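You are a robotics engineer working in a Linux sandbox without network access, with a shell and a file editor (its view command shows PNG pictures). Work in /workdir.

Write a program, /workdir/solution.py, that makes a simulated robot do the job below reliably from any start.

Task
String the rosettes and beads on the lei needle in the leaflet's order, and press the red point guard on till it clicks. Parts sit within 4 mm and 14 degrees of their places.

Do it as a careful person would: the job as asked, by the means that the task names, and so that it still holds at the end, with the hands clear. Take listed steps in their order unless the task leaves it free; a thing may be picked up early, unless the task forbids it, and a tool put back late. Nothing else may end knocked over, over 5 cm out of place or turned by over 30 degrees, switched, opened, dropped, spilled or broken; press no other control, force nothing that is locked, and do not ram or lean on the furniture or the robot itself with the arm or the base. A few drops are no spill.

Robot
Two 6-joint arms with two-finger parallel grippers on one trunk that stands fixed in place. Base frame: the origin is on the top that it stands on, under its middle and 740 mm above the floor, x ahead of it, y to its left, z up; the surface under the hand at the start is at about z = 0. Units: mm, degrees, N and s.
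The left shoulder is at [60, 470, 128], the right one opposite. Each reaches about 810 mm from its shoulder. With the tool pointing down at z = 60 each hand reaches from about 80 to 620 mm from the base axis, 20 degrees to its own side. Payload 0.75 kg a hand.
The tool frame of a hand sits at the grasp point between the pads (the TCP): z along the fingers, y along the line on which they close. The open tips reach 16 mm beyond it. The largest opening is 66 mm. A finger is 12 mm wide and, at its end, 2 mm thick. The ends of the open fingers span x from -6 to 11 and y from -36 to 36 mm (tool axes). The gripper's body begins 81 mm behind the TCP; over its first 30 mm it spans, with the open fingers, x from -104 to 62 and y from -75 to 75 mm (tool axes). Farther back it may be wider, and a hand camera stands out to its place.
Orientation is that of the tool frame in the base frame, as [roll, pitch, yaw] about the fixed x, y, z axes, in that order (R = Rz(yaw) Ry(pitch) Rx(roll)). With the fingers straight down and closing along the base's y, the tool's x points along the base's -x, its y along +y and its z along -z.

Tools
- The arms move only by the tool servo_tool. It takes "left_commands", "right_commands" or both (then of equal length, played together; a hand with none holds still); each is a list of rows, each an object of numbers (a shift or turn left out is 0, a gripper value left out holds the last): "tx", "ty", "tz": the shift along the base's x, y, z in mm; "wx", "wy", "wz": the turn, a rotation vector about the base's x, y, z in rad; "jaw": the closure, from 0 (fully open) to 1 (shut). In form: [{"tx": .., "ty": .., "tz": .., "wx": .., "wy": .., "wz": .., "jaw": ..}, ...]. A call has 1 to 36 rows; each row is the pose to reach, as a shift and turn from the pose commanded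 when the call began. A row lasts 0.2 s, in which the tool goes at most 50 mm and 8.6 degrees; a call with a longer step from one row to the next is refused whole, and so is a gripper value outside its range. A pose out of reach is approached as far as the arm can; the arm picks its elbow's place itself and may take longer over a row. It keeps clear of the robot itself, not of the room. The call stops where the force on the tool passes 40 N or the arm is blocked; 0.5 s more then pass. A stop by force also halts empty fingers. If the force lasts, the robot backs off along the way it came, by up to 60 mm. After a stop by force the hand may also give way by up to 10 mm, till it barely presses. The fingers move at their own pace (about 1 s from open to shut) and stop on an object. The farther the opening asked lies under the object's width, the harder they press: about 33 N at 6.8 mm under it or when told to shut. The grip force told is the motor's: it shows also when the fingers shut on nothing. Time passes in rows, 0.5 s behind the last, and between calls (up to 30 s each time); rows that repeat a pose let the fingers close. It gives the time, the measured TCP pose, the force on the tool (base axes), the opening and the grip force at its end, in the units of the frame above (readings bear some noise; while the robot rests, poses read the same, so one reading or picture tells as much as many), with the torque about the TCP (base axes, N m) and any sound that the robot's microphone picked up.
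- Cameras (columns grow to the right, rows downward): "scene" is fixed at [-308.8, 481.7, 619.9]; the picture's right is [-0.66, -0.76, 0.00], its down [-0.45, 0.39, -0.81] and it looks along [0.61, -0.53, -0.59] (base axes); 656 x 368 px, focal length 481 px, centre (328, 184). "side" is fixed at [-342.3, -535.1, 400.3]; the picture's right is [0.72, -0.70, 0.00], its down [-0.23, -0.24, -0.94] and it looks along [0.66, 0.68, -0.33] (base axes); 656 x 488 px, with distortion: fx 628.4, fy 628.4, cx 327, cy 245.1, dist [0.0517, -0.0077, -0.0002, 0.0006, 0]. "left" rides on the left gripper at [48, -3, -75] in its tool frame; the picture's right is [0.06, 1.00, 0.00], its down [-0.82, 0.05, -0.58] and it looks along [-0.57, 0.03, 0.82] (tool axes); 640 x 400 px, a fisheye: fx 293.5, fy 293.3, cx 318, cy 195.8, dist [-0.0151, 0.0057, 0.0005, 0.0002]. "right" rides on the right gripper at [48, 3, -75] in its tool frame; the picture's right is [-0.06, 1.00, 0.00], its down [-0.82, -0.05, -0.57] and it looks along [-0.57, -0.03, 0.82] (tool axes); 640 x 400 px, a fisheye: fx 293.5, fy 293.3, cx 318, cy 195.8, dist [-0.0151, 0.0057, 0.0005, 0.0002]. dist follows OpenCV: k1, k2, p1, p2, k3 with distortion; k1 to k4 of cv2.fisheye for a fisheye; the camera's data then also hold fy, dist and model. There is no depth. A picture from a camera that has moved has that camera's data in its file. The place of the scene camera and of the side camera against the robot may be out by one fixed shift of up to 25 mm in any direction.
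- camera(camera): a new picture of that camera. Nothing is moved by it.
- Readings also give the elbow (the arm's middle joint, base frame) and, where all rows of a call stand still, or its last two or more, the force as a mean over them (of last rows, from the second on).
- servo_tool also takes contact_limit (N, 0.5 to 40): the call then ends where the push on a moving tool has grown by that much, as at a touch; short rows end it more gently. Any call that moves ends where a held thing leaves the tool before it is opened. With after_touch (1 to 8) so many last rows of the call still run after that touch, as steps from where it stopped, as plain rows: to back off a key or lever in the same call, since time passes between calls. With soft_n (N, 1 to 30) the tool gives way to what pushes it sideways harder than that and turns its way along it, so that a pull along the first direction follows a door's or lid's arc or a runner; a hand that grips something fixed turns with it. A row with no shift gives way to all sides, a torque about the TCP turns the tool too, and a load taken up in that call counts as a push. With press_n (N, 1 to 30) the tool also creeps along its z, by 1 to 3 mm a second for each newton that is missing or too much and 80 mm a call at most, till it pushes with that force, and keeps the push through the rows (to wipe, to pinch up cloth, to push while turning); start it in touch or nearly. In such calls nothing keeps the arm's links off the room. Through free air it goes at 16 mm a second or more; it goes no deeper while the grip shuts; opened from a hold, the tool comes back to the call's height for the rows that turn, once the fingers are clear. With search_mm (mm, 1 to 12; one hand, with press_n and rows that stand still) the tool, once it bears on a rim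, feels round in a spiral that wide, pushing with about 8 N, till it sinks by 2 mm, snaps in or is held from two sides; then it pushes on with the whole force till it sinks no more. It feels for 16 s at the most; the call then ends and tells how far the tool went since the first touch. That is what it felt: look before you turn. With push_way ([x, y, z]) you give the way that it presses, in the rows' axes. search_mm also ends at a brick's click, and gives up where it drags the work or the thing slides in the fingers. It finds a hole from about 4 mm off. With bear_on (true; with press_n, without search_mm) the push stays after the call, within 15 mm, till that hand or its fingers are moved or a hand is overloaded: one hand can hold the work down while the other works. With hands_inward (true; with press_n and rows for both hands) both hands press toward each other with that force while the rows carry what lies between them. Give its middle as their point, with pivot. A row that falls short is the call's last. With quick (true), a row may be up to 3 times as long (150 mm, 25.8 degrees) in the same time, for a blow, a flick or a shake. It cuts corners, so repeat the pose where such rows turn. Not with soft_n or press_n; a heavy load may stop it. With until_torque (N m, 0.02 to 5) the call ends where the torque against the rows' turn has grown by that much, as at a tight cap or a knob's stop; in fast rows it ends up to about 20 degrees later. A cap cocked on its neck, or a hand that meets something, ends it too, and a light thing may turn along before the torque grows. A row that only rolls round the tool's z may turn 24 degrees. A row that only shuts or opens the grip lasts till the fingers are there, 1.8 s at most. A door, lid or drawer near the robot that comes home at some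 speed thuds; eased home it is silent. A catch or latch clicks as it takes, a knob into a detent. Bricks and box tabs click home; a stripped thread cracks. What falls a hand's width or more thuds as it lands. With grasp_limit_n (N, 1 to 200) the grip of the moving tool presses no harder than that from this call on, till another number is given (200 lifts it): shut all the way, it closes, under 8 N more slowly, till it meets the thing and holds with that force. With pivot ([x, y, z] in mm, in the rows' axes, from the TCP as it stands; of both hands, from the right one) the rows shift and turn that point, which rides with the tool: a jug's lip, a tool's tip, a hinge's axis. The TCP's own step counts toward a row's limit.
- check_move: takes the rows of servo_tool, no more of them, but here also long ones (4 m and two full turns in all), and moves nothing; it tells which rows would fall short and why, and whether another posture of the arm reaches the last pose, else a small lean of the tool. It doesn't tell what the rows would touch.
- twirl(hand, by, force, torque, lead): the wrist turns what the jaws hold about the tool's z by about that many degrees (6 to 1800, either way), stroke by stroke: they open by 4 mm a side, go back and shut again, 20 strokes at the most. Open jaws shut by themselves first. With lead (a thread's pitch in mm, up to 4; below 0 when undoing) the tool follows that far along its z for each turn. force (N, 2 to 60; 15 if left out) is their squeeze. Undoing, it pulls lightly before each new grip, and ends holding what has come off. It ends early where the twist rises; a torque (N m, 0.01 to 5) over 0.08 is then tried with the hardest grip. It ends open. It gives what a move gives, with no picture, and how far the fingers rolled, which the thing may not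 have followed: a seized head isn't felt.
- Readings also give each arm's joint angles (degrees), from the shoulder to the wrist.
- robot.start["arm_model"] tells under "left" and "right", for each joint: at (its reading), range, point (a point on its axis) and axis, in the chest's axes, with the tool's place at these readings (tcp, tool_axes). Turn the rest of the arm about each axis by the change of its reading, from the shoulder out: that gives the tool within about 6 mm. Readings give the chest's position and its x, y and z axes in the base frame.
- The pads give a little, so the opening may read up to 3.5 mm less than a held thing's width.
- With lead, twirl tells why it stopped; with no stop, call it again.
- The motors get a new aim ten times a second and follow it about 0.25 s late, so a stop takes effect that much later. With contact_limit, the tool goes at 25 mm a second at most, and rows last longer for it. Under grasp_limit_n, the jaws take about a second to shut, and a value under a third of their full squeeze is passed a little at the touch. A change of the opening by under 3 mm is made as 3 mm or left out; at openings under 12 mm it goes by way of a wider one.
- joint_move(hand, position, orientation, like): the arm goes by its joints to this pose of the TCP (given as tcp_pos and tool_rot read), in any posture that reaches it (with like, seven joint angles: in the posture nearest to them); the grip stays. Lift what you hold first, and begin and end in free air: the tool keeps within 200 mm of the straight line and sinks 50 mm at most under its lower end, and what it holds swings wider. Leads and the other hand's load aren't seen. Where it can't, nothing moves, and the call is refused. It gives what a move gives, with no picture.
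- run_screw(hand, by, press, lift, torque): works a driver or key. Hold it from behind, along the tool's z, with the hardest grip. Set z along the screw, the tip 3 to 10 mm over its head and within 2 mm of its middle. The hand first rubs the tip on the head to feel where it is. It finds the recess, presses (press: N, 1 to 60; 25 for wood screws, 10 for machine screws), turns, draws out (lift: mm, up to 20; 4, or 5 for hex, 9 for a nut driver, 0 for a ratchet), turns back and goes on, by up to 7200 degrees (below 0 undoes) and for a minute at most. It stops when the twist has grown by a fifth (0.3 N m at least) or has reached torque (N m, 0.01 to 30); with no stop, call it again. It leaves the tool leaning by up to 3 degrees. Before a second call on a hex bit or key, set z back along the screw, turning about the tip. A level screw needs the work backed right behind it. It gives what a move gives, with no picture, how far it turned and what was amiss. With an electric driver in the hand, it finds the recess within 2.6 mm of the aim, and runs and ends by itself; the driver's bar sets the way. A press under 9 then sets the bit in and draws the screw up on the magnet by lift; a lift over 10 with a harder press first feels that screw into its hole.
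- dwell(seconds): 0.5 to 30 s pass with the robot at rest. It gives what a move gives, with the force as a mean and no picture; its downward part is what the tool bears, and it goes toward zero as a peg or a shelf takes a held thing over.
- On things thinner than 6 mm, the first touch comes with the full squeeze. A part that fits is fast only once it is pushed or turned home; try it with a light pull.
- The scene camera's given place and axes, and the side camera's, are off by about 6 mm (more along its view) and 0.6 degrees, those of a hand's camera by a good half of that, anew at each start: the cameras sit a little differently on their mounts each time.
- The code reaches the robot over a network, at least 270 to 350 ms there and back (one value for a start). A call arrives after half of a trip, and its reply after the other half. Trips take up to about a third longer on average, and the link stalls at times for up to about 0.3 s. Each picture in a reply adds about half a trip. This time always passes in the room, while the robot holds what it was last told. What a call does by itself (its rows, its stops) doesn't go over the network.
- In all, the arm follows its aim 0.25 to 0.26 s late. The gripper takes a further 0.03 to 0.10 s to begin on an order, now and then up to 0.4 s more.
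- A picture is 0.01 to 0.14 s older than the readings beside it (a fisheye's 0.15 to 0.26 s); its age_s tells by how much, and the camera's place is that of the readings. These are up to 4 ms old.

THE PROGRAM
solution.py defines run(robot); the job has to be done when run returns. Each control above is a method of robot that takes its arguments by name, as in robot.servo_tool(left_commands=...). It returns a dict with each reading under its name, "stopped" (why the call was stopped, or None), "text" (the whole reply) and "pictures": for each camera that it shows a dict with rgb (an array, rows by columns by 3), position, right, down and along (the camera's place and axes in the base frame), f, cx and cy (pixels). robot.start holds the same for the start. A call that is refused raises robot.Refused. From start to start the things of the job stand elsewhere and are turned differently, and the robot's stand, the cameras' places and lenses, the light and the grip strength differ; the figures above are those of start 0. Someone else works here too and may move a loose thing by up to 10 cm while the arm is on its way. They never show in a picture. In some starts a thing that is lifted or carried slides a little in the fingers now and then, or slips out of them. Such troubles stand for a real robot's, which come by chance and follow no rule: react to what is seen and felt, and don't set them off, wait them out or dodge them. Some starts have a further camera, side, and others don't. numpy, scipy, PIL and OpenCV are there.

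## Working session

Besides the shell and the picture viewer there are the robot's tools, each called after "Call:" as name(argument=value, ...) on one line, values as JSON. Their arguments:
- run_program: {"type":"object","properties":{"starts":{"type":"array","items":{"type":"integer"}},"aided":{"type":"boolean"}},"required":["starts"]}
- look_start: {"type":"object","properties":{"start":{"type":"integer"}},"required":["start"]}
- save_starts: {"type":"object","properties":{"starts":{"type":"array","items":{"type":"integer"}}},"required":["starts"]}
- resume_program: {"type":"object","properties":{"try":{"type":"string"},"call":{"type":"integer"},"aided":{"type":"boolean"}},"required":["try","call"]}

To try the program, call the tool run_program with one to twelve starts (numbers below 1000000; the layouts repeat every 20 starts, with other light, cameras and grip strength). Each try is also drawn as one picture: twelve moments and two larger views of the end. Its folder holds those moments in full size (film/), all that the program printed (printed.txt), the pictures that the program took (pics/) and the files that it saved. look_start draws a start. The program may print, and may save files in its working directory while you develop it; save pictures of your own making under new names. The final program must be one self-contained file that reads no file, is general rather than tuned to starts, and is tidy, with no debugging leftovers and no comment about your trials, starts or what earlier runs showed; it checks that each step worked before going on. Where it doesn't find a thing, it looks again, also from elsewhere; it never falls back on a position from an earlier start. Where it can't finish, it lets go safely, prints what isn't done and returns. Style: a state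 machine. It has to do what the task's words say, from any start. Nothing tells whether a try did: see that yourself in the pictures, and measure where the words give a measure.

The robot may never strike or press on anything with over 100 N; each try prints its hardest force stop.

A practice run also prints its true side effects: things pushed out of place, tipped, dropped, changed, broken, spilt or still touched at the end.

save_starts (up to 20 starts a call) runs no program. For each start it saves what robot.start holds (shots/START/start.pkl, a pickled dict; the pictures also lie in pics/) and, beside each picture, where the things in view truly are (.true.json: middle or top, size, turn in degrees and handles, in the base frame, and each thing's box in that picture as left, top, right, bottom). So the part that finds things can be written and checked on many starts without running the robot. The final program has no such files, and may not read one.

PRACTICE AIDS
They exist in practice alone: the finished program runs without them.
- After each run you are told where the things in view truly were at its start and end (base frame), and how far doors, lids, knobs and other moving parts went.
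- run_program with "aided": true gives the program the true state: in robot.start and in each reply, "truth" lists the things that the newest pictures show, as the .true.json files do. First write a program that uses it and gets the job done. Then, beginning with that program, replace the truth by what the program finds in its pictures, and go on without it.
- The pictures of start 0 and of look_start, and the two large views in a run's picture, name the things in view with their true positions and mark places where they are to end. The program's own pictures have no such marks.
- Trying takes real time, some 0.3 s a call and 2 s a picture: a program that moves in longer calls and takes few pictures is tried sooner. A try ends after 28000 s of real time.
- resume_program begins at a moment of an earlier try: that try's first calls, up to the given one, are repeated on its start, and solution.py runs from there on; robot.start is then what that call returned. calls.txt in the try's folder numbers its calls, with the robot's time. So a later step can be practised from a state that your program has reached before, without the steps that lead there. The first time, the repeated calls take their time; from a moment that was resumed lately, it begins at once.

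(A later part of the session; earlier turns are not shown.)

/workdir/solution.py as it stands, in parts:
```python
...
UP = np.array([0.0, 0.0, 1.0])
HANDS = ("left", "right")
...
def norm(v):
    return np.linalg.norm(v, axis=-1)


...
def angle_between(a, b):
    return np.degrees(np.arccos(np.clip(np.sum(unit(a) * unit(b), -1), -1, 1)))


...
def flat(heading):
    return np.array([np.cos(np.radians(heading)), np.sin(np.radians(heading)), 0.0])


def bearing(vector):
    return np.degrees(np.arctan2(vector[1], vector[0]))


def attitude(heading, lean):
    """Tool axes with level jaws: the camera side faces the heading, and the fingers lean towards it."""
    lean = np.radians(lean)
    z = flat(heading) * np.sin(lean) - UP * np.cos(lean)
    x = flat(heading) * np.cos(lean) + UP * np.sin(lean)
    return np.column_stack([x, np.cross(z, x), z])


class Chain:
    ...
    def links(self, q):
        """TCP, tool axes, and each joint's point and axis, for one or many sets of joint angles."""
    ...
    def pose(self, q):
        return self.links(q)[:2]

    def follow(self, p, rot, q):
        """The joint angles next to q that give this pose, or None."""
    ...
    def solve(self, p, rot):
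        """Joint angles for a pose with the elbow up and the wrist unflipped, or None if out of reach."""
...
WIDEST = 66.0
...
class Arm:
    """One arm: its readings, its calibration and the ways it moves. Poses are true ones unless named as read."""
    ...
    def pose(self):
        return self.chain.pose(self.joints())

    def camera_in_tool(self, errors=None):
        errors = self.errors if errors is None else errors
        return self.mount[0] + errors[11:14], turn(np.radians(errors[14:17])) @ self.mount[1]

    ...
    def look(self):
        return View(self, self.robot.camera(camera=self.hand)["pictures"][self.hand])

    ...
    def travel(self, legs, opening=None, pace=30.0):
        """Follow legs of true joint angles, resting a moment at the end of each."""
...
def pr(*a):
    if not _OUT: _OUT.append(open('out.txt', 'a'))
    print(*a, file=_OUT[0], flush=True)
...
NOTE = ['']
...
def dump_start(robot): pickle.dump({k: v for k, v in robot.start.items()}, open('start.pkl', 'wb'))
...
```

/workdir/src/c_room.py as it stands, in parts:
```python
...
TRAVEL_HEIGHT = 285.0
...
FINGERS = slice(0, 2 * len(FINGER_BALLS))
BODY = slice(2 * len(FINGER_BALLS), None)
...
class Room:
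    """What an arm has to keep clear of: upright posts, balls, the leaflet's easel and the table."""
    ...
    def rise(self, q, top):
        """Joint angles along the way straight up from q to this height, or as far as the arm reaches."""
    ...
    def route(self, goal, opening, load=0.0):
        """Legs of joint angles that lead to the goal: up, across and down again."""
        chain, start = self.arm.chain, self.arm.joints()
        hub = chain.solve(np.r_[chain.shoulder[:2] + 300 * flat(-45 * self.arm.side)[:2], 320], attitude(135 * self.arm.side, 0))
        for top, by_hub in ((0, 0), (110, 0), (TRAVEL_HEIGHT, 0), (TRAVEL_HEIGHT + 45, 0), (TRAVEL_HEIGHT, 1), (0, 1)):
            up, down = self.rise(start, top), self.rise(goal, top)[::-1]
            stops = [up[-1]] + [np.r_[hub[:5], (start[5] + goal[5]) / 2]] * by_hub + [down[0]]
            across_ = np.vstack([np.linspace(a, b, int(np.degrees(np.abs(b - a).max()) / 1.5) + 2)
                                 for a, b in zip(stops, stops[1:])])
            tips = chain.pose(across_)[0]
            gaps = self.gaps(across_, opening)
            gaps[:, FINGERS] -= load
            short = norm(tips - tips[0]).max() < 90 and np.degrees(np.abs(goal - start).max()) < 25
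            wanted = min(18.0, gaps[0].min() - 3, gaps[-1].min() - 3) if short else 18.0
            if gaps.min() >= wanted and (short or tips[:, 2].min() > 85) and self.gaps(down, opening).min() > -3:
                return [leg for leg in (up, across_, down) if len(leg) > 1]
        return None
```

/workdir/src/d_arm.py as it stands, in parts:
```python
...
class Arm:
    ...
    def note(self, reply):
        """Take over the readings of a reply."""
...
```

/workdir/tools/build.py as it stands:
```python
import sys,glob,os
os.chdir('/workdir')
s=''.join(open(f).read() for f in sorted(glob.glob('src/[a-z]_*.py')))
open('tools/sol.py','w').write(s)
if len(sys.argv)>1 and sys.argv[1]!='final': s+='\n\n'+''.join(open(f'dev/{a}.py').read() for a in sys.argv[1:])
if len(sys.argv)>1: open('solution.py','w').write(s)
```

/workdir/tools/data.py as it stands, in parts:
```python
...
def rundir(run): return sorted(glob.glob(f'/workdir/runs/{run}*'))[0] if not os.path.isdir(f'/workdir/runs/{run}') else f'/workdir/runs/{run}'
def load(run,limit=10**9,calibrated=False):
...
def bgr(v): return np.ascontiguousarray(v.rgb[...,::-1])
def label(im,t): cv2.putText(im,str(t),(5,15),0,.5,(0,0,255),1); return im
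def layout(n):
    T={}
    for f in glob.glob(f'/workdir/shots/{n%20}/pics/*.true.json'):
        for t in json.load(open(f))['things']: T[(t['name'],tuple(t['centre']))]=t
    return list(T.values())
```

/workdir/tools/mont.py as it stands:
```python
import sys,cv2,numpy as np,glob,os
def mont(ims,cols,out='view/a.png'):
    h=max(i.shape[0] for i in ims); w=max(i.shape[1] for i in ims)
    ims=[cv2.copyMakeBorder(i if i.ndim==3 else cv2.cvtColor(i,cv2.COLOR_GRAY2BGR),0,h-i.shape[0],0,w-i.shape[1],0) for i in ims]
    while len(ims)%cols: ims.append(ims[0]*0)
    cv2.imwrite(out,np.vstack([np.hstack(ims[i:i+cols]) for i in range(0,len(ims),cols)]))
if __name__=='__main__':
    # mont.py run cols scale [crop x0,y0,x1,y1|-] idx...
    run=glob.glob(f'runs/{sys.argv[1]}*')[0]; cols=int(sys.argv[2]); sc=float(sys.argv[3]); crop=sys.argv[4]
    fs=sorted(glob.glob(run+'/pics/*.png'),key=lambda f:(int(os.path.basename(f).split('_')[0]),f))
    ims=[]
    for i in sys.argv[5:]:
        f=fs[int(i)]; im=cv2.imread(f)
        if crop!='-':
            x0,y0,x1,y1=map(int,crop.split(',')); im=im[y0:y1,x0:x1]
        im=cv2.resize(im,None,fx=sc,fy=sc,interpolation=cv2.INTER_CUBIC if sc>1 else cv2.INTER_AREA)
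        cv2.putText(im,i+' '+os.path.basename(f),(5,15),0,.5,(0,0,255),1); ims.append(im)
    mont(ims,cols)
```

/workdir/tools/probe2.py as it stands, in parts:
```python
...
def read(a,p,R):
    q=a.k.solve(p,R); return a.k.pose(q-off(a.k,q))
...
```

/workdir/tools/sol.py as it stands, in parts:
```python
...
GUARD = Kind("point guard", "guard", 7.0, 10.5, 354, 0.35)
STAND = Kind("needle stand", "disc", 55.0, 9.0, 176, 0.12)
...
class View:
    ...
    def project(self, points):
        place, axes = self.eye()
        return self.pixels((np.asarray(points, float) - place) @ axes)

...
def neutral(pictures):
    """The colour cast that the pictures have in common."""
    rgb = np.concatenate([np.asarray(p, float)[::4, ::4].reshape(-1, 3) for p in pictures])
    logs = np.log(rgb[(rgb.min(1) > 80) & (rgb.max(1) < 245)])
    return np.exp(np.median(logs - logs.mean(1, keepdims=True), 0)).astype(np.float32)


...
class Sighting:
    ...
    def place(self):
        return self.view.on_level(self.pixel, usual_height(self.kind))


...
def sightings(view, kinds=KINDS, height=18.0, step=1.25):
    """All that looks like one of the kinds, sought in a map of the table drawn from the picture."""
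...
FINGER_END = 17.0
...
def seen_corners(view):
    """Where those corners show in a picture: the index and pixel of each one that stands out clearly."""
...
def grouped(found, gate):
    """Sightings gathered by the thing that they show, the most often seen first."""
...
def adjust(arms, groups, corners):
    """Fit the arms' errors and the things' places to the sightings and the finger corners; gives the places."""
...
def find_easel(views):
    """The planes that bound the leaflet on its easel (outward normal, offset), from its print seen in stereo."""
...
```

View /workdir/start0/pics/000_scene.png

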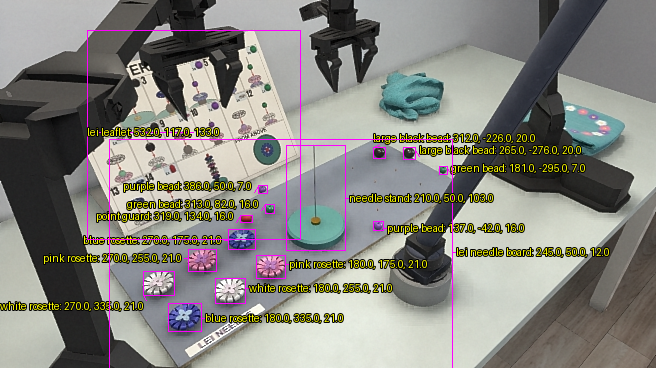

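```bash
cd /workdir && python3 - <<'E'
import sys; sys.path.insert(0,'tools')
from data import *
for n in range(20):
    T=layout(n); s=[t for t in T if t['name']=='needle stand'][0]['centre']; L=[t for t in T if 'leaflet' in t['name']][0]
    o=[]
    for t in T:
        if 'bead' in t['name'] or 'guard' in t['name']:
            c=t['centre']; o.append('%s(%d,%d,%d)%s'%(t['name'].split()[-2][:2] if 'bead' in t['name'] else 'GD',*c,'' if t['tilt'] in(0,180) else ' t%d y%d'%(t['tilt'],t['yaw'])))
    print(n,'S',s[:2],'L',L['centre'][:2],L['yaw'],' '.join(sorted(o)))
E
python3 - <<'E'
import glob,os
for r in ['009','010','011','012','013','014']:
    fs=sorted(glob.glob(f'/workdir/runs/{r}_start0/pics/*.png'),key=lambda f:(int(os.path.basename(f).split('_')[0]),f)); print(r,[os.path.basename(f)[:-4] for f in fs])
E
```

```text
0 S [210.0, 50.0] L [532.0, 117.0] -90.0 GD(319,134,16) t90 y54 bl(265,-276,20) bl(312,-226,20) gr(181,-295,7) gr(313,82,16) pu(137,-42,16) pu(386,50,7)
1 S [260.0, -100.0] L [557.0, -145.0] -93.0 GD(343,-98,16) t90 y85 bl(260,-324,20) bl(282,-401,20) gr(204,-455,7) gr(339,-261,16) pu(327,-453,7) pu(394,-68,16)
2 S [210.0, 0.0] L [512.0, 97.0] -94.0 GD(338,-46,16) t90 y77 bl(125,-100,20) bl(303,-313,20) gr(138,-265,16) gr(372,-94,16) pu(119,-171,16) pu(287,-148,16)
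3 S [210.0, 50.0] L [519.0, 52.0] -90.0 GD(274,-108,16) t90 y125 bl(196,-35,20) bl(349,-244,20) gr(116,-227,16) gr(389,49,7) pu(290,-43,16) pu(291,-185,16)
4 S [210.0, -50.0] L [498.0, -85.0] -91.0 GD(311,-97,16) t90 y152 bl(117,-117,20) bl(72,-231,11) gr(102,-334,7) gr(326,-39,16) pu(296,-290,16) pu(356,-267,16)
5 S [210.0, 0.0] L [508.0, -83.0] -93.0 GD(291,38,16) t90 y32 bl(284,-320,20) bl(334,-273,20) gr(154,-317,16) gr(345,48,16) pu(368,-163,16) pu(84,131,7)
6 S [210.0, 50.0] L [524.0, 101.0] -89.0 GD(242,-99,16) t90 y107 bl(232,-144,20) bl(283,-262,20) gr(366,-55,16) gr(76,-238,7) pu(136,-76,16) pu(363,107,16)
7 S [260.0, -50.0] L [556.0, 25.0] -95.0 GD(334,-214,16) t90 y140 bl(110,-59,11) bl(124,-216,11) gr(149,-369,9) t132 y-163 gr(373,38,16) pu(180,111,16) pu(379,-160,16)
8 S [260.0, -50.0] L [573.0, 6.0] -90.0 GD(328,-250,16) t90 y-88 bl(146,-159,11) bl(204,-164,20) gr(265,-295,16) gr(378,23,16) pu(154,-65,9) t82 y91 pu(353,-110,16)
9 S [210.0, 50.0] L [524.0, 40.0] -90.0 GD(389,-106,7) t90 y-40 bl(124,-108,20) bl(228,-268,20) gr(127,-251,16) gr(291,58,16) pu(171,-44,16) pu(353,64,16)
10 S [310.0, 50.0] L [618.0, 20.0] -94.0 GD(418,-9,16) t90 y-104 bl(279,-36,20) bl(445,-190,20) gr(267,-301,7) gr(412,72,16) pu(323,-83,16) pu(380,-71,16)
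11 S [210.0, 0.0] L [507.0, 68.0] -91.0 GD(333,-33,16) t90 y-177 bl(148,-156,20) bl(252,-343,11) gr(208,-301,16) gr(328,-194,16) pu(197,-89,16) pu(325,100,16)
12 S [260.0, 50.0] L [561.0, 138.0] -95.0 GD(418,-168,16) t90 y-6 bl(151,-7,11) bl(176,63,20) gr(145,-268,9) t98 y-102 gr(376,222,16) pu(151,-59,7) pu(396,71,16)
13 S [310.0, -100.0] L [620.0, -58.0] -90.0 GD(403,-88,16) t90 y-7 bl(223,-273,20) bl(332,-358,20) gr(199,-490,7) gr(453,-248,16) pu(230,-182,16) pu(486,-151,7)
14 S [160.0, 0.0] L [462.0, 106.0] -85.0 GD(235,-185,16) t90 y162 bl(281,-261,20) bl(340,-265,11) gr(115,-264,16) gr(256,-29,16) pu(314,24,16) pu(87,-109,16)
15 S [310.0, 50.0] L [596.0, 21.0] -91.0 GD(355,-156,16) t90 y-176 bl(358,-305,11) bl(472,-227,20) gr(152,-266,7) gr(359,-52,16) pu(205,-134,7) pu(408,95,16)
16 S [210.0, 50.0] L [513.0, 13.0] -91.0 GD(401,155,7) t90 y-4 bl(228,-161,20) bl(277,-212,20) gr(-3,-270,7) gr(330,104,16) pu(227,-40,16) pu(358,-60,16)
17 S [210.0, 0.0] L [524.0, 14.0] -91.0 GD(362,-40,16) t90 y20 bl(337,-314,20) bl(355,-254,20) gr(207,-295,16) gr(387,-125,7) pu(137,-146,16) pu(298,0,16)
18 S [210.0, 0.0] L [496.0, -28.0] -88.0 GD(271,-129,16) t90 y149 bl(280,-307,20) bl(66,47,11) gr(337,23,16) gr(98,-246,9) t82 y96 pu(335,-300,16) pu(345,-124,16)
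19 S [210.0, 0.0] L [516.0, 4.0] -93.0 GD(374,61,16) t90 y171 bl(312,-260,20) bl(70,-5,11) gr(204,-339,7) gr(307,-10,16) pu(182,-148,16) pu(318,30,16)
009 ['000_left', '000_right', '000_scene', '000_side', '011_left', '015_left', '018_left', '022_left', '028_left', '041_left', '046_left', '054_left', '056_side', '058_left', '067_left', '083_left', '086_left', '090_left', '096_left', '109_left', '114_left', '122_left', '123_side', '126_left', '134_left', '158_left', '161_left', '164_left', '170_left', '179_left', '184_left', '192_left', '193_side', '195_left', '202_left', '217_left', '219_left', '223_left', '228_left', '240_left', '245_left', '252_left', '253_side', '256_left']
010 ['000_left', '000_right', '000_scene', '000_side', '011_left', '025_left', '027_left', '035_left', '037_left', '040_left', '042_left', '044_left', '047_left', '068_left', '097_left', '125_left', '154_left', '176_left', '197_left', '218_left', '239_left', '272_left', '273_side', '275_left', '279_left', '281_left', '283_left', '285_left', '291_left', '303_left', '306_left', '313_left', '315_left', '317_left', '319_left', '321_left', '323_left', '343_left', '371_left', '398_left', '422_left', '442_left', '461_left', '479_left', '504_left', '517_left', '518_side', '520_left', '523_left', '525_left', '527_left', '529_left']
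011 ['000_left', '000_right', '000_scene', '000_side', '006_left', '008_left', '011_left', '017_left', '033_left', '034_side', '035_scene', '037_left', '047_left', '049_left', '052_left', '054_left', '056_left', '059_left', '077_left', '079_side', '084_left', '090_left', '096_left', '102_left', '108_left', '113_left', '114_left', '116_side', '118_left', '120_left']
012 ['110_left', '116_left', '121_left', '127_left', '130_left', '131_side']
013 ['123_left', '130_left', '136_left', '141_left', '147_left', '151_left', '152_side']
014 ['154_side', '160_left', '165_left', '168_left', '171_left']
```

```bash
cd /workdir && python3 tools/mont.py 009 3 1 - 4 5 6 8 9 10 13 15 16 && cp view/a.png view/b.png && python3 tools/mont.py 011 3 1 - 4 5 6 7 8 12 13 16 18
```

```text
(no output)
```

View /workdir/view/b.png

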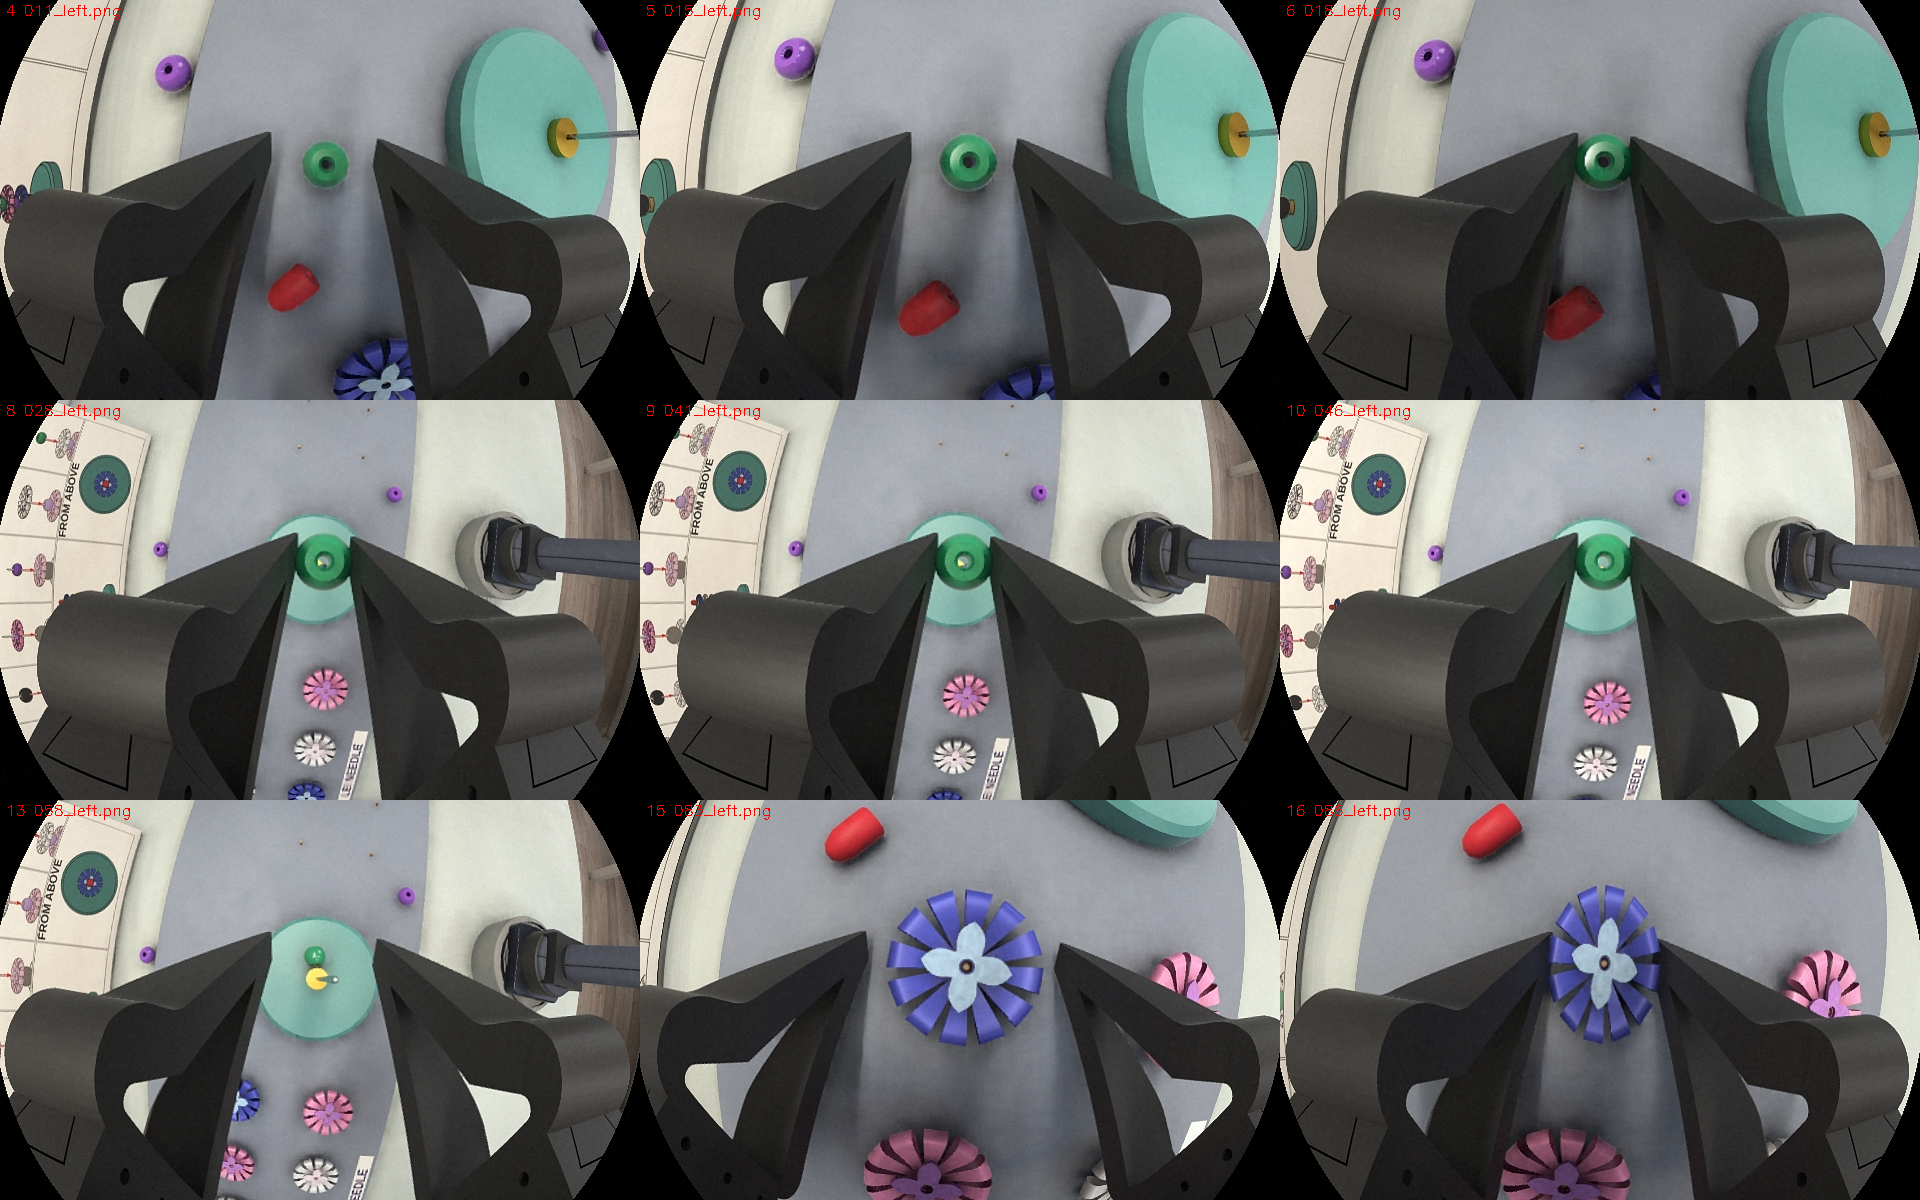

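View /workdir/view/a.png

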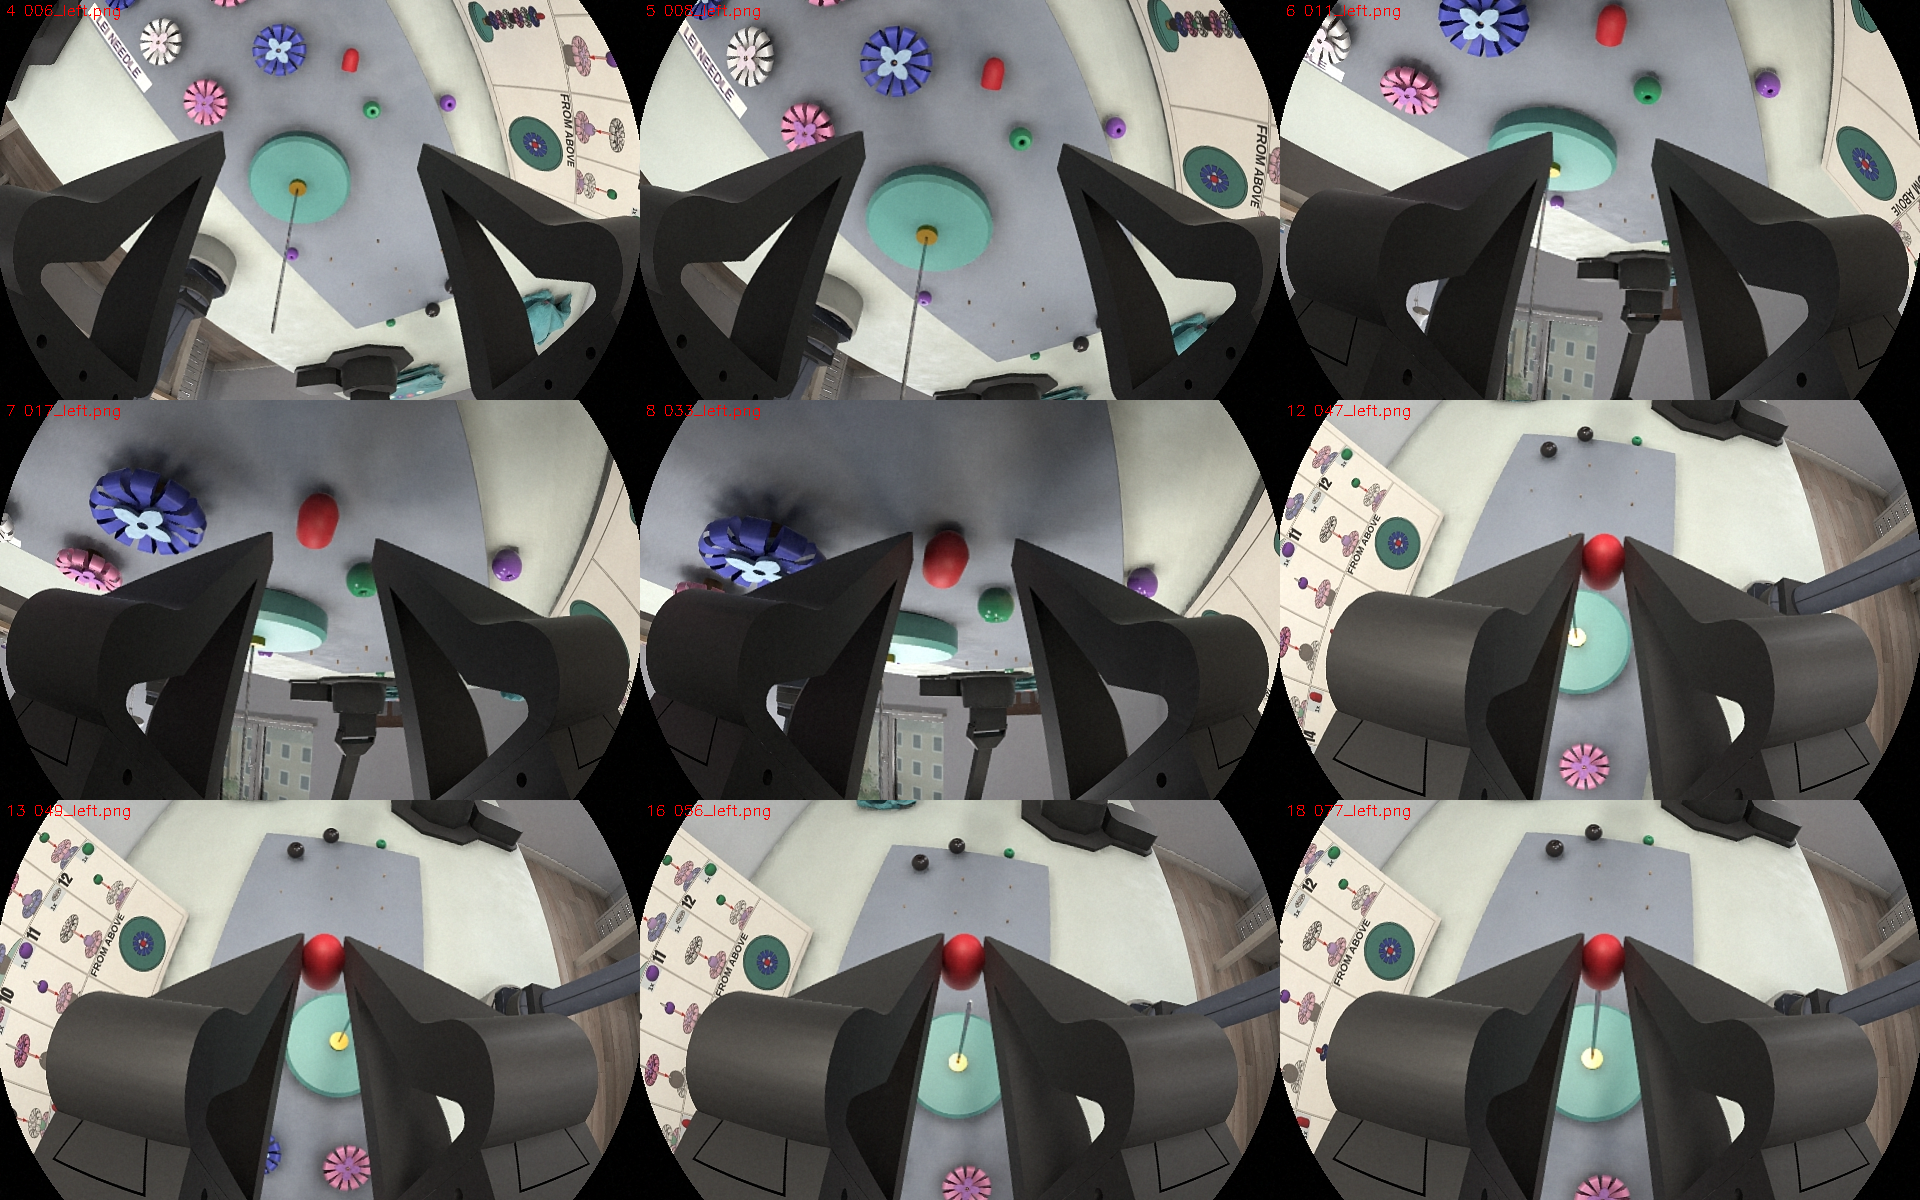

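```bash
cd /workdir && python3 - <<'E'
import re
s=open('src/c_room.py').read()
old=s[s.index("            tips = chain.pose(across_)[0]"):s.index("                return [leg for leg")]
new='''            tips = chain.pose(level)[0]
            gaps = self.gaps(level, opening)
            gaps[:, FINGERS] -= load
            wanted = np.minimum(18.0, np.minimum(*(gaps[end] - 3 + 0.15 * norm(tips - tips[end])[:, None] for end in (0, -1))))
            short = norm(tips - tips[0]).max() < 110 and np.degrees(np.abs(goal - start).max()) < 30
            high = top >= TRAVEL_HEIGHT or gaps.min() >= 18 and tips[:, 2].min() > 85
            if np.all(gaps >= wanted) and (short or high) and self.gaps(down, opening).min() > -3:
'''
s=s.replace(old,new).replace("across_","level").replace("""            level = np.vstack([np.linspace(a, b, int(np.degrees(np.abs(b - a).max()) / 1.5) + 2)
                                 for a""","""            level = np.vstack([np.linspace(a, b, int(np.degrees(np.abs(b - a).max()) / 1.5) + 2)
                               for a""")
open('src/c_room.py','w').write(s)
E
cat > src/g_plan.py <<'E'


# ----------------------------------------------------------------------------- planning

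NEEDLE_TIP, COLLAR_TOP, DISC_TOP = 197.0, 35.0, 27.0
STANDING_LEAN, LYING_LEAN = 30.0, 58.0  # the hand's lean at the needle, for parts that were taken standing or lying
PICK_LEANS = (-36.0, 40.0)
HOVER = 48.0


@dataclass(eq=False)
class Thing:
    """A part, or the stand, with its middle and the direction of its hole (None until seen from close by)."""
    kind: Kind
    place: np.ndarray
    axis: np.ndarray = None

    def post(self):
        size = max(self.kind.radius, self.kind.half)
        return (*self.place[:2], size, self.place[2] + (self.kind.half if self.kind.form == "rosette" else size))


@dataclass
class Grasp:
    """A way to take a part: the hand, its attitude, and the lean at which it will hold the part upright."""
    arm: Arm
    thing: Thing
    heading: float
    lean: float
    upright: float

    def rot(self):
        return attitude(self.heading, self.lean)

    def opening(self):
        return min(2 * self.thing.kind.radius + 15, WIDEST)

    def point(self):
        """Where between the fingers the part's middle has to lie for their ends to stay just above its support."""
        kind, lean = self.thing.kind, np.radians(self.lean)
        height = kind.half if self.upright == self.lean else kind.radius
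        if kind.form == "rosette" and self.thing.place[2] > 17:
            height += 4
        inset = np.clip(3.3 + 0.7 * (height - 7) + max(30 - abs(self.lean), 0) / 11, 2, 6)
        depth = np.clip((height - 2.4 - inset * abs(np.sin(lean))) / np.cos(lean), 1, 7)
        return np.array([np.sign(lean) * (inset - 6), 0.0, FINGER_END - depth])

    def tcp(self):
        return self.thing.place - self.rot() @ self.point()


def merit(room, p, rot, opening, rise=HOVER):
    """How roomy and easy a pose and the way down to it are; None if they will not do."""
    chain = room.arm.chain
    q = chain.solve(p, rot)
    if q is None:
        return None
    path = room.rise(q, p[2] + rise)
    gaps = room.gaps(path, opening)
    fingers, body = gaps[:, FINGERS].min(), gaps[:, BODY].min()
    if chain.pose(path[-1])[0][2] < p[2] + rise - 1 or fingers < -2 or body < 4:
        return None
    joints = np.degrees(path[-1])
    stretch = norm(chain.links(q)[2][4] - chain.shoulder) / chain.span
    strain = (max(abs(joints[3]) - 40, 0) + max(45 - joints[4], 0) + max(joints[4] - 105, 0) + max(abs(joints[5]) - 130, 0)) / 5
    return 2 * min(fingers, 10) + min(body, 30) - strain - 60 * max(stretch - 0.7, 0)


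def ways_to_take(thing):
    """Headings and leans (at the part, at the needle) that bring the part upright with level jaws."""
    if thing.axis is None or thing.kind is not GUARD and abs(thing.axis[2]) > 0.93:
        return [(heading, STANDING_LEAN, STANDING_LEAN) for heading in np.arange(-180.0, 180.0, 15.0)]
    ways = []
    for axis in [thing.axis] + [-thing.axis] * (thing.kind.form == "bead"):
        tilt = angle_between(axis, UP)
        for upright in (STANDING_LEAN, LYING_LEAN):
            for heading, lean in ((bearing(axis), upright - tilt), (bearing(-axis), upright + tilt)):
                allowed = np.clip(lean, *PICK_LEANS)
                if abs(allowed - lean) < 7:
                    ways.append((heading, allowed, upright))
    return ways
E
cat > dev/gather.py <<'E'
SURVEY = [(290, 120, 310, -175, -25, 66), (350, 130, 310, -100, 25, 66), (250, 60, 300, -95, 35, 40), (130, 90, 300, -110, 25, 66),
          (170, 200, 300, -150, 30, 50), (280, 270, 300, -80, 35, 20), (240, 380, 300, 180, 15, 66), (300, 310, 310, 115, 10, 66)]
class J:
    def __init__(s, robot):
        s.arms = [Arm(robot, h) for h in HANDS]; s.easel = np.array([[-1, 0, 0, -480.], [0, 0, 1, 270.]]); s.things = []; s.stand = None
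    def room(s, arm, without=None):
        posts = [(300, 0, 300, 215)] if s.stand is None else [(*s.stand.place[:2], 55, DISC_TOP), (*s.stand.place[:2], 4, NEEDLE_TIP)]
        return Room(arm, s.arms[1 - s.arms.index(arm)], posts + [t.post() for t in s.things if t is not without], s.easel)
    def reach(s, arm, p, rot, opening):
        q = arm.chain.solve(np.asarray(p, float), rot)
        legs = None if q is None else s.room(arm).route(q, opening)
        if legs is None: pr('cannot reach', arm.hand, p, q is None); return False
        arm.travel(legs, opening); return True
    def park(s, arm):
        p = np.array([300, 480. * arm.side, 320])
        if norm(arm.pose()[0] - p) > 40: s.reach(arm, p, attitude(180, 0), 66)
def run(robot):
    dump_start(robot); j = J(robot); arms = j.arms
    j.park(arms[0]); j.park(arms[1]); V = []
    for arm in arms:
        for x, y, z, h, l, o in SURVEY:
            if j.reach(arm, [x, y * arm.side, z], attitude(h * arm.side, l), o): V.append(arm.look())
        j.park(arm); arm.white = neutral([v.rgb for v in V if v.arm is arm])
    S = [s for v in V for s in sightings(v)]; C = [(v, i, p) for v in V for i, p in seen_corners(v)]
    adjust(arms, [g for g in grouped(S, 40) if len(g) >= 3], C)
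    j.easel = find_easel(V)
    S = [s for s in S if (s.place() @ j.easel[:3, :3].T - j.easel[:3, 3]).max() > 0]
    G = [g for g in grouped(S, 14) if len(g) >= 2]; P = adjust(arms, G, C)
    T = [Thing(g[0].kind, p) for g, p in zip(G, P)]
    pr([(t.kind.name, len(g), t.place.round()) for t, g in zip(T, G)])
    j.stand = [t for t in T if t.kind is STAND][0]; j.things = [t for t in T if t.kind is not STAND]
    pickle.dump(dict(things=[(t.kind.name, t.place) for t in T], easel=j.easel, white=[a.white for a in arms]), open('survey.pkl', 'wb'))
    tip = np.r_[j.stand.place[:2], NEEDLE_TIP]
    for arm in arms:
        room = j.room(arm); sc = {}
        for h in range(-180, 180, 15):
            m = [merit(room, tip + [0, 0, 30], attitude(h, l), 50) for l in (STANDING_LEAN, LYING_LEAN)]
            if None not in m: sc[h] = round(sum(m))
        pr(arm.hand, sc); h = max(sc, key=sc.get)
        for l in (STANDING_LEAN, LYING_LEAN):
            rot = attitude(h, l)
            for a in (45, 135, 225, 315):
                cam = rot @ arm.camera_in_tool()[0]; p = tip + 24 * flat(h + a) - [cam[0], cam[1], -HOVER]
                NOTE[0] = ('needle', l, a)
                if j.reach(arm, p, rot, 66): arm.look()
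        j.park(arm)
    plans = []
    for i, t in enumerate(T):
        if t.kind is STAND: continue
        best = []
        for arm in arms:
            room = j.room(arm, t)
            for w in ways_to_take(t):
                g = Grasp(arm, t, *w); m = merit(room, g.tcp(), g.rot(), g.opening())
                if m is not None: best.append((m, g))
        best.sort(key=lambda x: -x[0]); pr(t.kind.name, t.place, len(best), [(round(m), g.arm.hand[0], g.heading) for m, g in best[:4]])
        if best: plans.append((i, best[0][1]))
    for arm in arms:
        for i, g in plans:
            if g.arm is not arm: continue
            for k, (back, side, up) in enumerate(((35, 35, HOVER), (35, -35, HOVER), (0, 0, 28))):
                NOTE[0] = ('part', i, k)
                if j.reach(arm, g.tcp() - back * flat(g.heading) + side * flat(g.heading + 90) + up * UP, g.rot(), 66 if back else g.opening()): arm.look()
        j.park(arm)
E
python3 tools/build.py rec gather && cd /tmp && cat > /tmp/t5.py <<'E'
import sys,pickle,time; sys.path.insert(0,'/workdir'); sys.path.insert(0,'/workdir/tools')
import os; os.chdir('/tmp')
from solution import *
class Fake:
    class Refused(Exception): pass
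    def __init__(s,n): s.start=pickle.load(open(f'/workdir/shots/{n}/start.pkl','rb'))
def play(self,poses,opening=None,**k):
    for p in poses: self.q=self.chain.follow(*p,self.q)
    self.aim=poses[-1]
Arm.play=play
import solution; solution.pr=print
for n in sorted(map(int,os.listdir('/workdir/shots'))):
    j=J(Fake(n)); j.park(j.arms[0]); j.park(j.arms[1]); print(n,end=' ')
E
python3 /tmp/t5.py
```

```text
0 1 2 3 4 5 6 7 8 9 10 11 12 13 14 15 16 17 18 19 100 221 342 463 584 705 826 947 1068 1189 1310 1431 1552 1673 1794 1915 2036 2157 2278 2399 
```

Call:
run_program(starts=[7,12], aided=true)

```text
start 7: the program ran to its end; ended at 334 s after 156 calls; force stops 0; side effects: none; picture: runs/017_start7/film.png
truly, at the start (base frame, mm): large black bead middle [124.0, -216.0, 11.0], turned 55.0 degrees; blue rosette middle [230.0, 235.0, 21.0], turned -90.0 degrees; purple bead middle [180.0, 111.0, 16.0], turned -137.0 degrees; pink rosette middle [230.0, 75.0, 21.0], turned -90.0 degrees; green bead middle [149.0, -369.0, 9.0], turned -163.0 degrees; white rosette middle [230.0, 155.0, 21.0], turned -90.0 degrees; large black bead middle [110.0, -59.0, 11.0], turned 124.0 degrees; pink rosette middle [320.0, 155.0, 21.0], turned -90.0 degrees; purple bead middle [379.0, -160.0, 16.0], turned 103.0 degrees; white rosette middle [320.0, 235.0, 21.0], turned -90.0 degrees; green bead middle [373.0, 38.0, 16.0], turned 145.0 degrees; blue rosette middle [320.0, 75.0, 21.0], turned -90.0 degrees; point guard middle [334.0, -214.0, 16.0], turned 140.0 degrees; lei leaflet middle [556.0, 25.0, 133.0], turned -95.0 degrees; needle stand middle [260.0, -50.0, 103.0], turned -90.0 degrees; lei needle board middle [295.0, -50.0, 12.0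], turned -90.0 degrees
truly, at the end (base frame, mm): large black bead middle [124.0, -216.0, 11.0], turned 55.0 degrees; blue rosette middle [230.0, 235.0, 21.0], turned -90.0 degrees; purple bead middle [180.0, 111.0, 16.0], turned -137.0 degrees; pink rosette middle [230.0, 75.0, 21.0], turned -90.0 degrees; green bead middle [149.0, -369.0, 9.0], turned -163.0 degrees; white rosette middle [230.0, 155.0, 21.0], turned -90.0 degrees; large black bead middle [110.0, -59.0, 11.0], turned 124.0 degrees; pink rosette middle [320.0, 155.0, 21.0], turned -90.0 degrees; purple bead middle [379.0, -160.0, 16.0], turned 103.0 degrees; white rosette middle [320.0, 235.0, 21.0], turned -90.0 degrees; green bead middle [370.0, 91.0, 16.0], turned 144.0 degrees; blue rosette middle [320.0, 75.0, 21.0], turned -90.0 degrees; point guard middle [334.0, -214.0, 16.0], turned 140.0 degrees; teal t-shirt middle [515.0, -606.0, 28.0], its own corners (two of the hem, then the upper outer ends) [[452.0, -588.0, 2.0], [481.0, -675.0, 2.0], [511.0, -702.0, 1.0], [471.0, -524.0, 1.0]], the middle of its top edge [615.0, -627.0, 2.0], 20% lying open; folded teal t-shirt middle [140.0, -775.0, 31.0], turned -89.0 degrees; folded teal t-shirt middle [150.0, -771.0, 10.0], turned -91.0 degrees

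start 12: the program ran to its end; ended at 356 s after 158 calls; force stops 0; side effects: none; picture: runs/017_start12/film.png
truly, at the start (base frame, mm): large black bead middle [176.0, 63.0, 20.0], turned 162.0 degrees; blue rosette middle [230.0, 335.0, 21.0], turned -90.0 degrees; purple bead middle [151.0, -59.0, 7.0], turned -46.0 degrees; pink rosette middle [230.0, 175.0, 21.0], turned -90.0 degrees; green bead middle [145.0, -268.0, 9.0], turned -102.0 degrees; white rosette middle [230.0, 255.0, 21.0], turned -90.0 degrees; large black bead middle [151.0, -7.0, 11.0], turned 65.0 degrees; pink rosette middle [320.0, 255.0, 21.0], turned -90.0 degrees; purple bead middle [396.0, 71.0, 16.0], turned 136.0 degrees; white rosette middle [320.0, 335.0, 21.0], turned -90.0 degrees; green bead middle [376.0, 222.0, 16.0], turned -49.0 degrees; blue rosette middle [320.0, 175.0, 21.0], turned -90.0 degrees; point guard middle [418.0, -168.0, 16.0], turned -6.0 degrees; needle stand middle [260.0, 50.0, 103.0], turned -90.0 degrees; lei needle board middle [295.0, 50.0, 12.0], turned -90.0 degrees; lei leaflet middle [561.0, 138.0, 133.0], turned -95.0 degrees
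truly, at the end (base frame, mm): large black bead middle [176.0, 63.0, 20.0], turned 162.0 degrees; blue rosette middle [230.0, 335.0, 21.0], turned -90.0 degrees; purple bead middle [93.0, -3.0, 7.0], turned -46.0 degrees; pink rosette middle [230.0, 175.0, 21.0], turned -90.0 degrees; green bead middle [145.0, -268.0, 9.0], turned -102.0 degrees; white rosette middle [230.0, 255.0, 21.0], turned -90.0 degrees; large black bead middle [151.0, -7.0, 11.0], turned 65.0 degrees; pink rosette middle [320.0, 255.0, 21.0], turned -90.0 degrees; purple bead middle [396.0, 71.0, 16.0], turned 136.0 degrees; white rosette middle [320.0, 335.0, 21.0], turned -90.0 degrees; green bead middle [376.0, 222.0, 16.0], turned -49.0 degrees; blue rosette middle [320.0, 175.0, 21.0], turned -90.0 degrees; point guard middle [418.0, -168.0, 16.0], turned -6.0 degrees; teal t-shirt middle [515.0, -506.0, 28.0], its own corners (two of the hem, then the upper outer ends) [[452.0, -488.0, 2.0], [481.0, -575.0, 2.0], [511.0, -602.0, 1.0], [471.0, -424.0, 1.0]], the middle of its top edge [615.0, -527.0, 2.0], 20% lying open; folded teal t-shirt middle [140.0, -675.0, 31.0], turned -89.0 degrees; folded teal t-shirt middle [150.0, -671.0, 10.0], turned -91.0 degrees
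```

```bash
cd /workdir; cat runs/017_start12/out.txt | cut -c1-420; python3 - <<'E'
import sys; sys.path.insert(0,'tools')
from data import *
for run in ('017_start7','017_start12'):
    r,a,V=load(run,calibrated=True); S=pickle.load(open(rundir(run)+'/survey.pkl','rb'))
    last={}
    for v in V:
        for t in v.truth:
            if 'bead' in t['name']:
                k=(t['name'],round(t['yaw']/10)); 
                if k in last and norm(np.array(t['centre'])-last[k])>2: print(run,'moved by view',v.index,v.note,t['name'],last[k],t['centre'],v.arm.chain.pose(v.q)[0])
                last[k]=np.array(t['centre'])
    if run.endswith('12'):
        ims=[]
        for v in V:
            if v.note and v.note[0]=='needle':
                st=[p for n,p in S['things'] if n=='needle stand'][0]; c=v.project(np.r_[st[:2],100]); 
                ims.append(label(cv2.resize(cv2.getRectSubPix(bgr(v),(130,130),tuple(c)),None,fx=3,fy=3,interpolation=cv2.INTER_CUBIC),v.note))
        mont(ims,4)
E
```

```text
[('green bead', 11, array([374., 222.,  18.])), ('black bead', 11, array([151.,  -6.,  12.])), ('black bead', 10, array([176.,  64.,  20.])), ('purple bead', 9, array([394.,  72.,  18.])), ('point guard', 9, array([ 415., -165.,   18.])), ('blue rosette', 9, array([319., 176.,  21.])), ('pink rosette', 9, array([318., 255.,  21.])), ('pink rosette', 8, array([229., 176.,  21.])), ('purple bead', 7, array([151., -57.,
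left {-165: 64, -150: 75, -135: 81, -120: 87, -105: 91, -90: 90, -75: 84, -45: 88, -30: 91, -15: 89, 0: 84, 15: 78, 30: 69}
right {30: 77, 45: 79, 60: 72, 90: 79, 105: 78}
green bead [373.69 222.11  18.14] 16 [(50, 'l', np.float64(-120.0)), (50, 'l', np.float64(-105.0)), (50, 'l', np.float64(-90.0)), (50, 'l', np.float64(45.0))]
black bead [150.92  -5.68  11.9 ] 18 [(50, 'r', np.float64(120.0)), (50, 'r', np.float64(135.0)), (48, 'r', np.float64(105.0)), (42, 'r', np.float64(90.0))]
black bead [175.64  63.92  19.88] 11 [(50, 'l', np.float64(-30.0)), (48, 'l', np.float64(-45.0)), (48, 'l', np.float64(-15.0)), (36, 'l', np.float64(-60.0))]
purple bead [393.79  72.38  17.99] 13 [(45, 'l', np.float64(-30.0)), (45, 'l', np.float64(-90.0)), (45, 'l', np.float64(-75.0)), (40, 'l', np.float64(-105.0))]
point guard [ 415.05 -165.31   17.52] 18 [(50, 'r', np.float64(-15.0)), (50, 'r', np.float64(90.0)), (50, 'r', np.float64(0.0)), (49, 'r', np.float64(75.0))]
blue rosette [318.55 175.75  21.16] 21 [(50, 'l', np.float64(-135.0)), (50, 'l', np.float64(-120.0)), (50, 'l', np.float64(-105.0)), (50, 'l', np.float64(15.0))]
pink rosette [318.27 255.39  20.89] 22 [(50, 'l', np.float64(-165.0)), (50, 'l', np.float64(-150.0)), (50, 'l', np.float64(-135.0)), (50, 'l', np.float64(-120.0))]
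pink rosette [228.95 175.96  20.86] 21 [(50, 'l', np.float64(0.0)), (50, 'l', np.float64(15.0)), (50, 'l', np.float64(30.0)), (50, 'l', np.float64(-15.0))]
purple bead [150.85 -57.4   10.26] 24 [(50, 'r', np.float64(135.0)), (50, 'r', np.float64(150.0)), (50, 'r', np.float64(120.0)), (49, 'r', np.float64(165.0))]
white rosette [317.21 338.03  19.22] 22 [(50, 'l', np.float64(-180.0)), (50, 'l', np.float64(-165.0)), (50, 'l', np.float64(-150.0)), (50, 'l', np.float64(-135.0))]
white rosette [228.86 254.81  17.68] 22 [(50, 'l', np.float64(0.0)), (50, 'l', np.float64(15.0)), (50, 'l', np.float64(30.0)), (50, 'l', np.float64(45.0))]
blue rosette [228.31 334.62  21.52] 18 [(50, 'l', np.float64(-180.0)), (50, 'l', np.float64(-165.0)), (50, 'l', np.float64(-150.0)), (50, 'l', np.float64(-135.0))]
green bead [ 144.79 -264.38   10.09] 18 [(50, 'r', np.float64(-180.0)), (50, 'r', np.float64(-165.0)), (50, 'r', np.float64(-150.0)), (50, 'r', np.float64(-135.0))]
cannot reach left [342.11  61.8   79.11] False
017_start7 moved by view 39 ('part', 2, 1) green bead [373.  38.  16.] [370.0, 91.0, 16.0] [336.   78.   79.2]
017_start12 moved by view 58 ('part', 1, 0) purple bead [151. -59.   7.] [93.0, -3.0, 7.0] [138.9 -65.3  71.3]
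```

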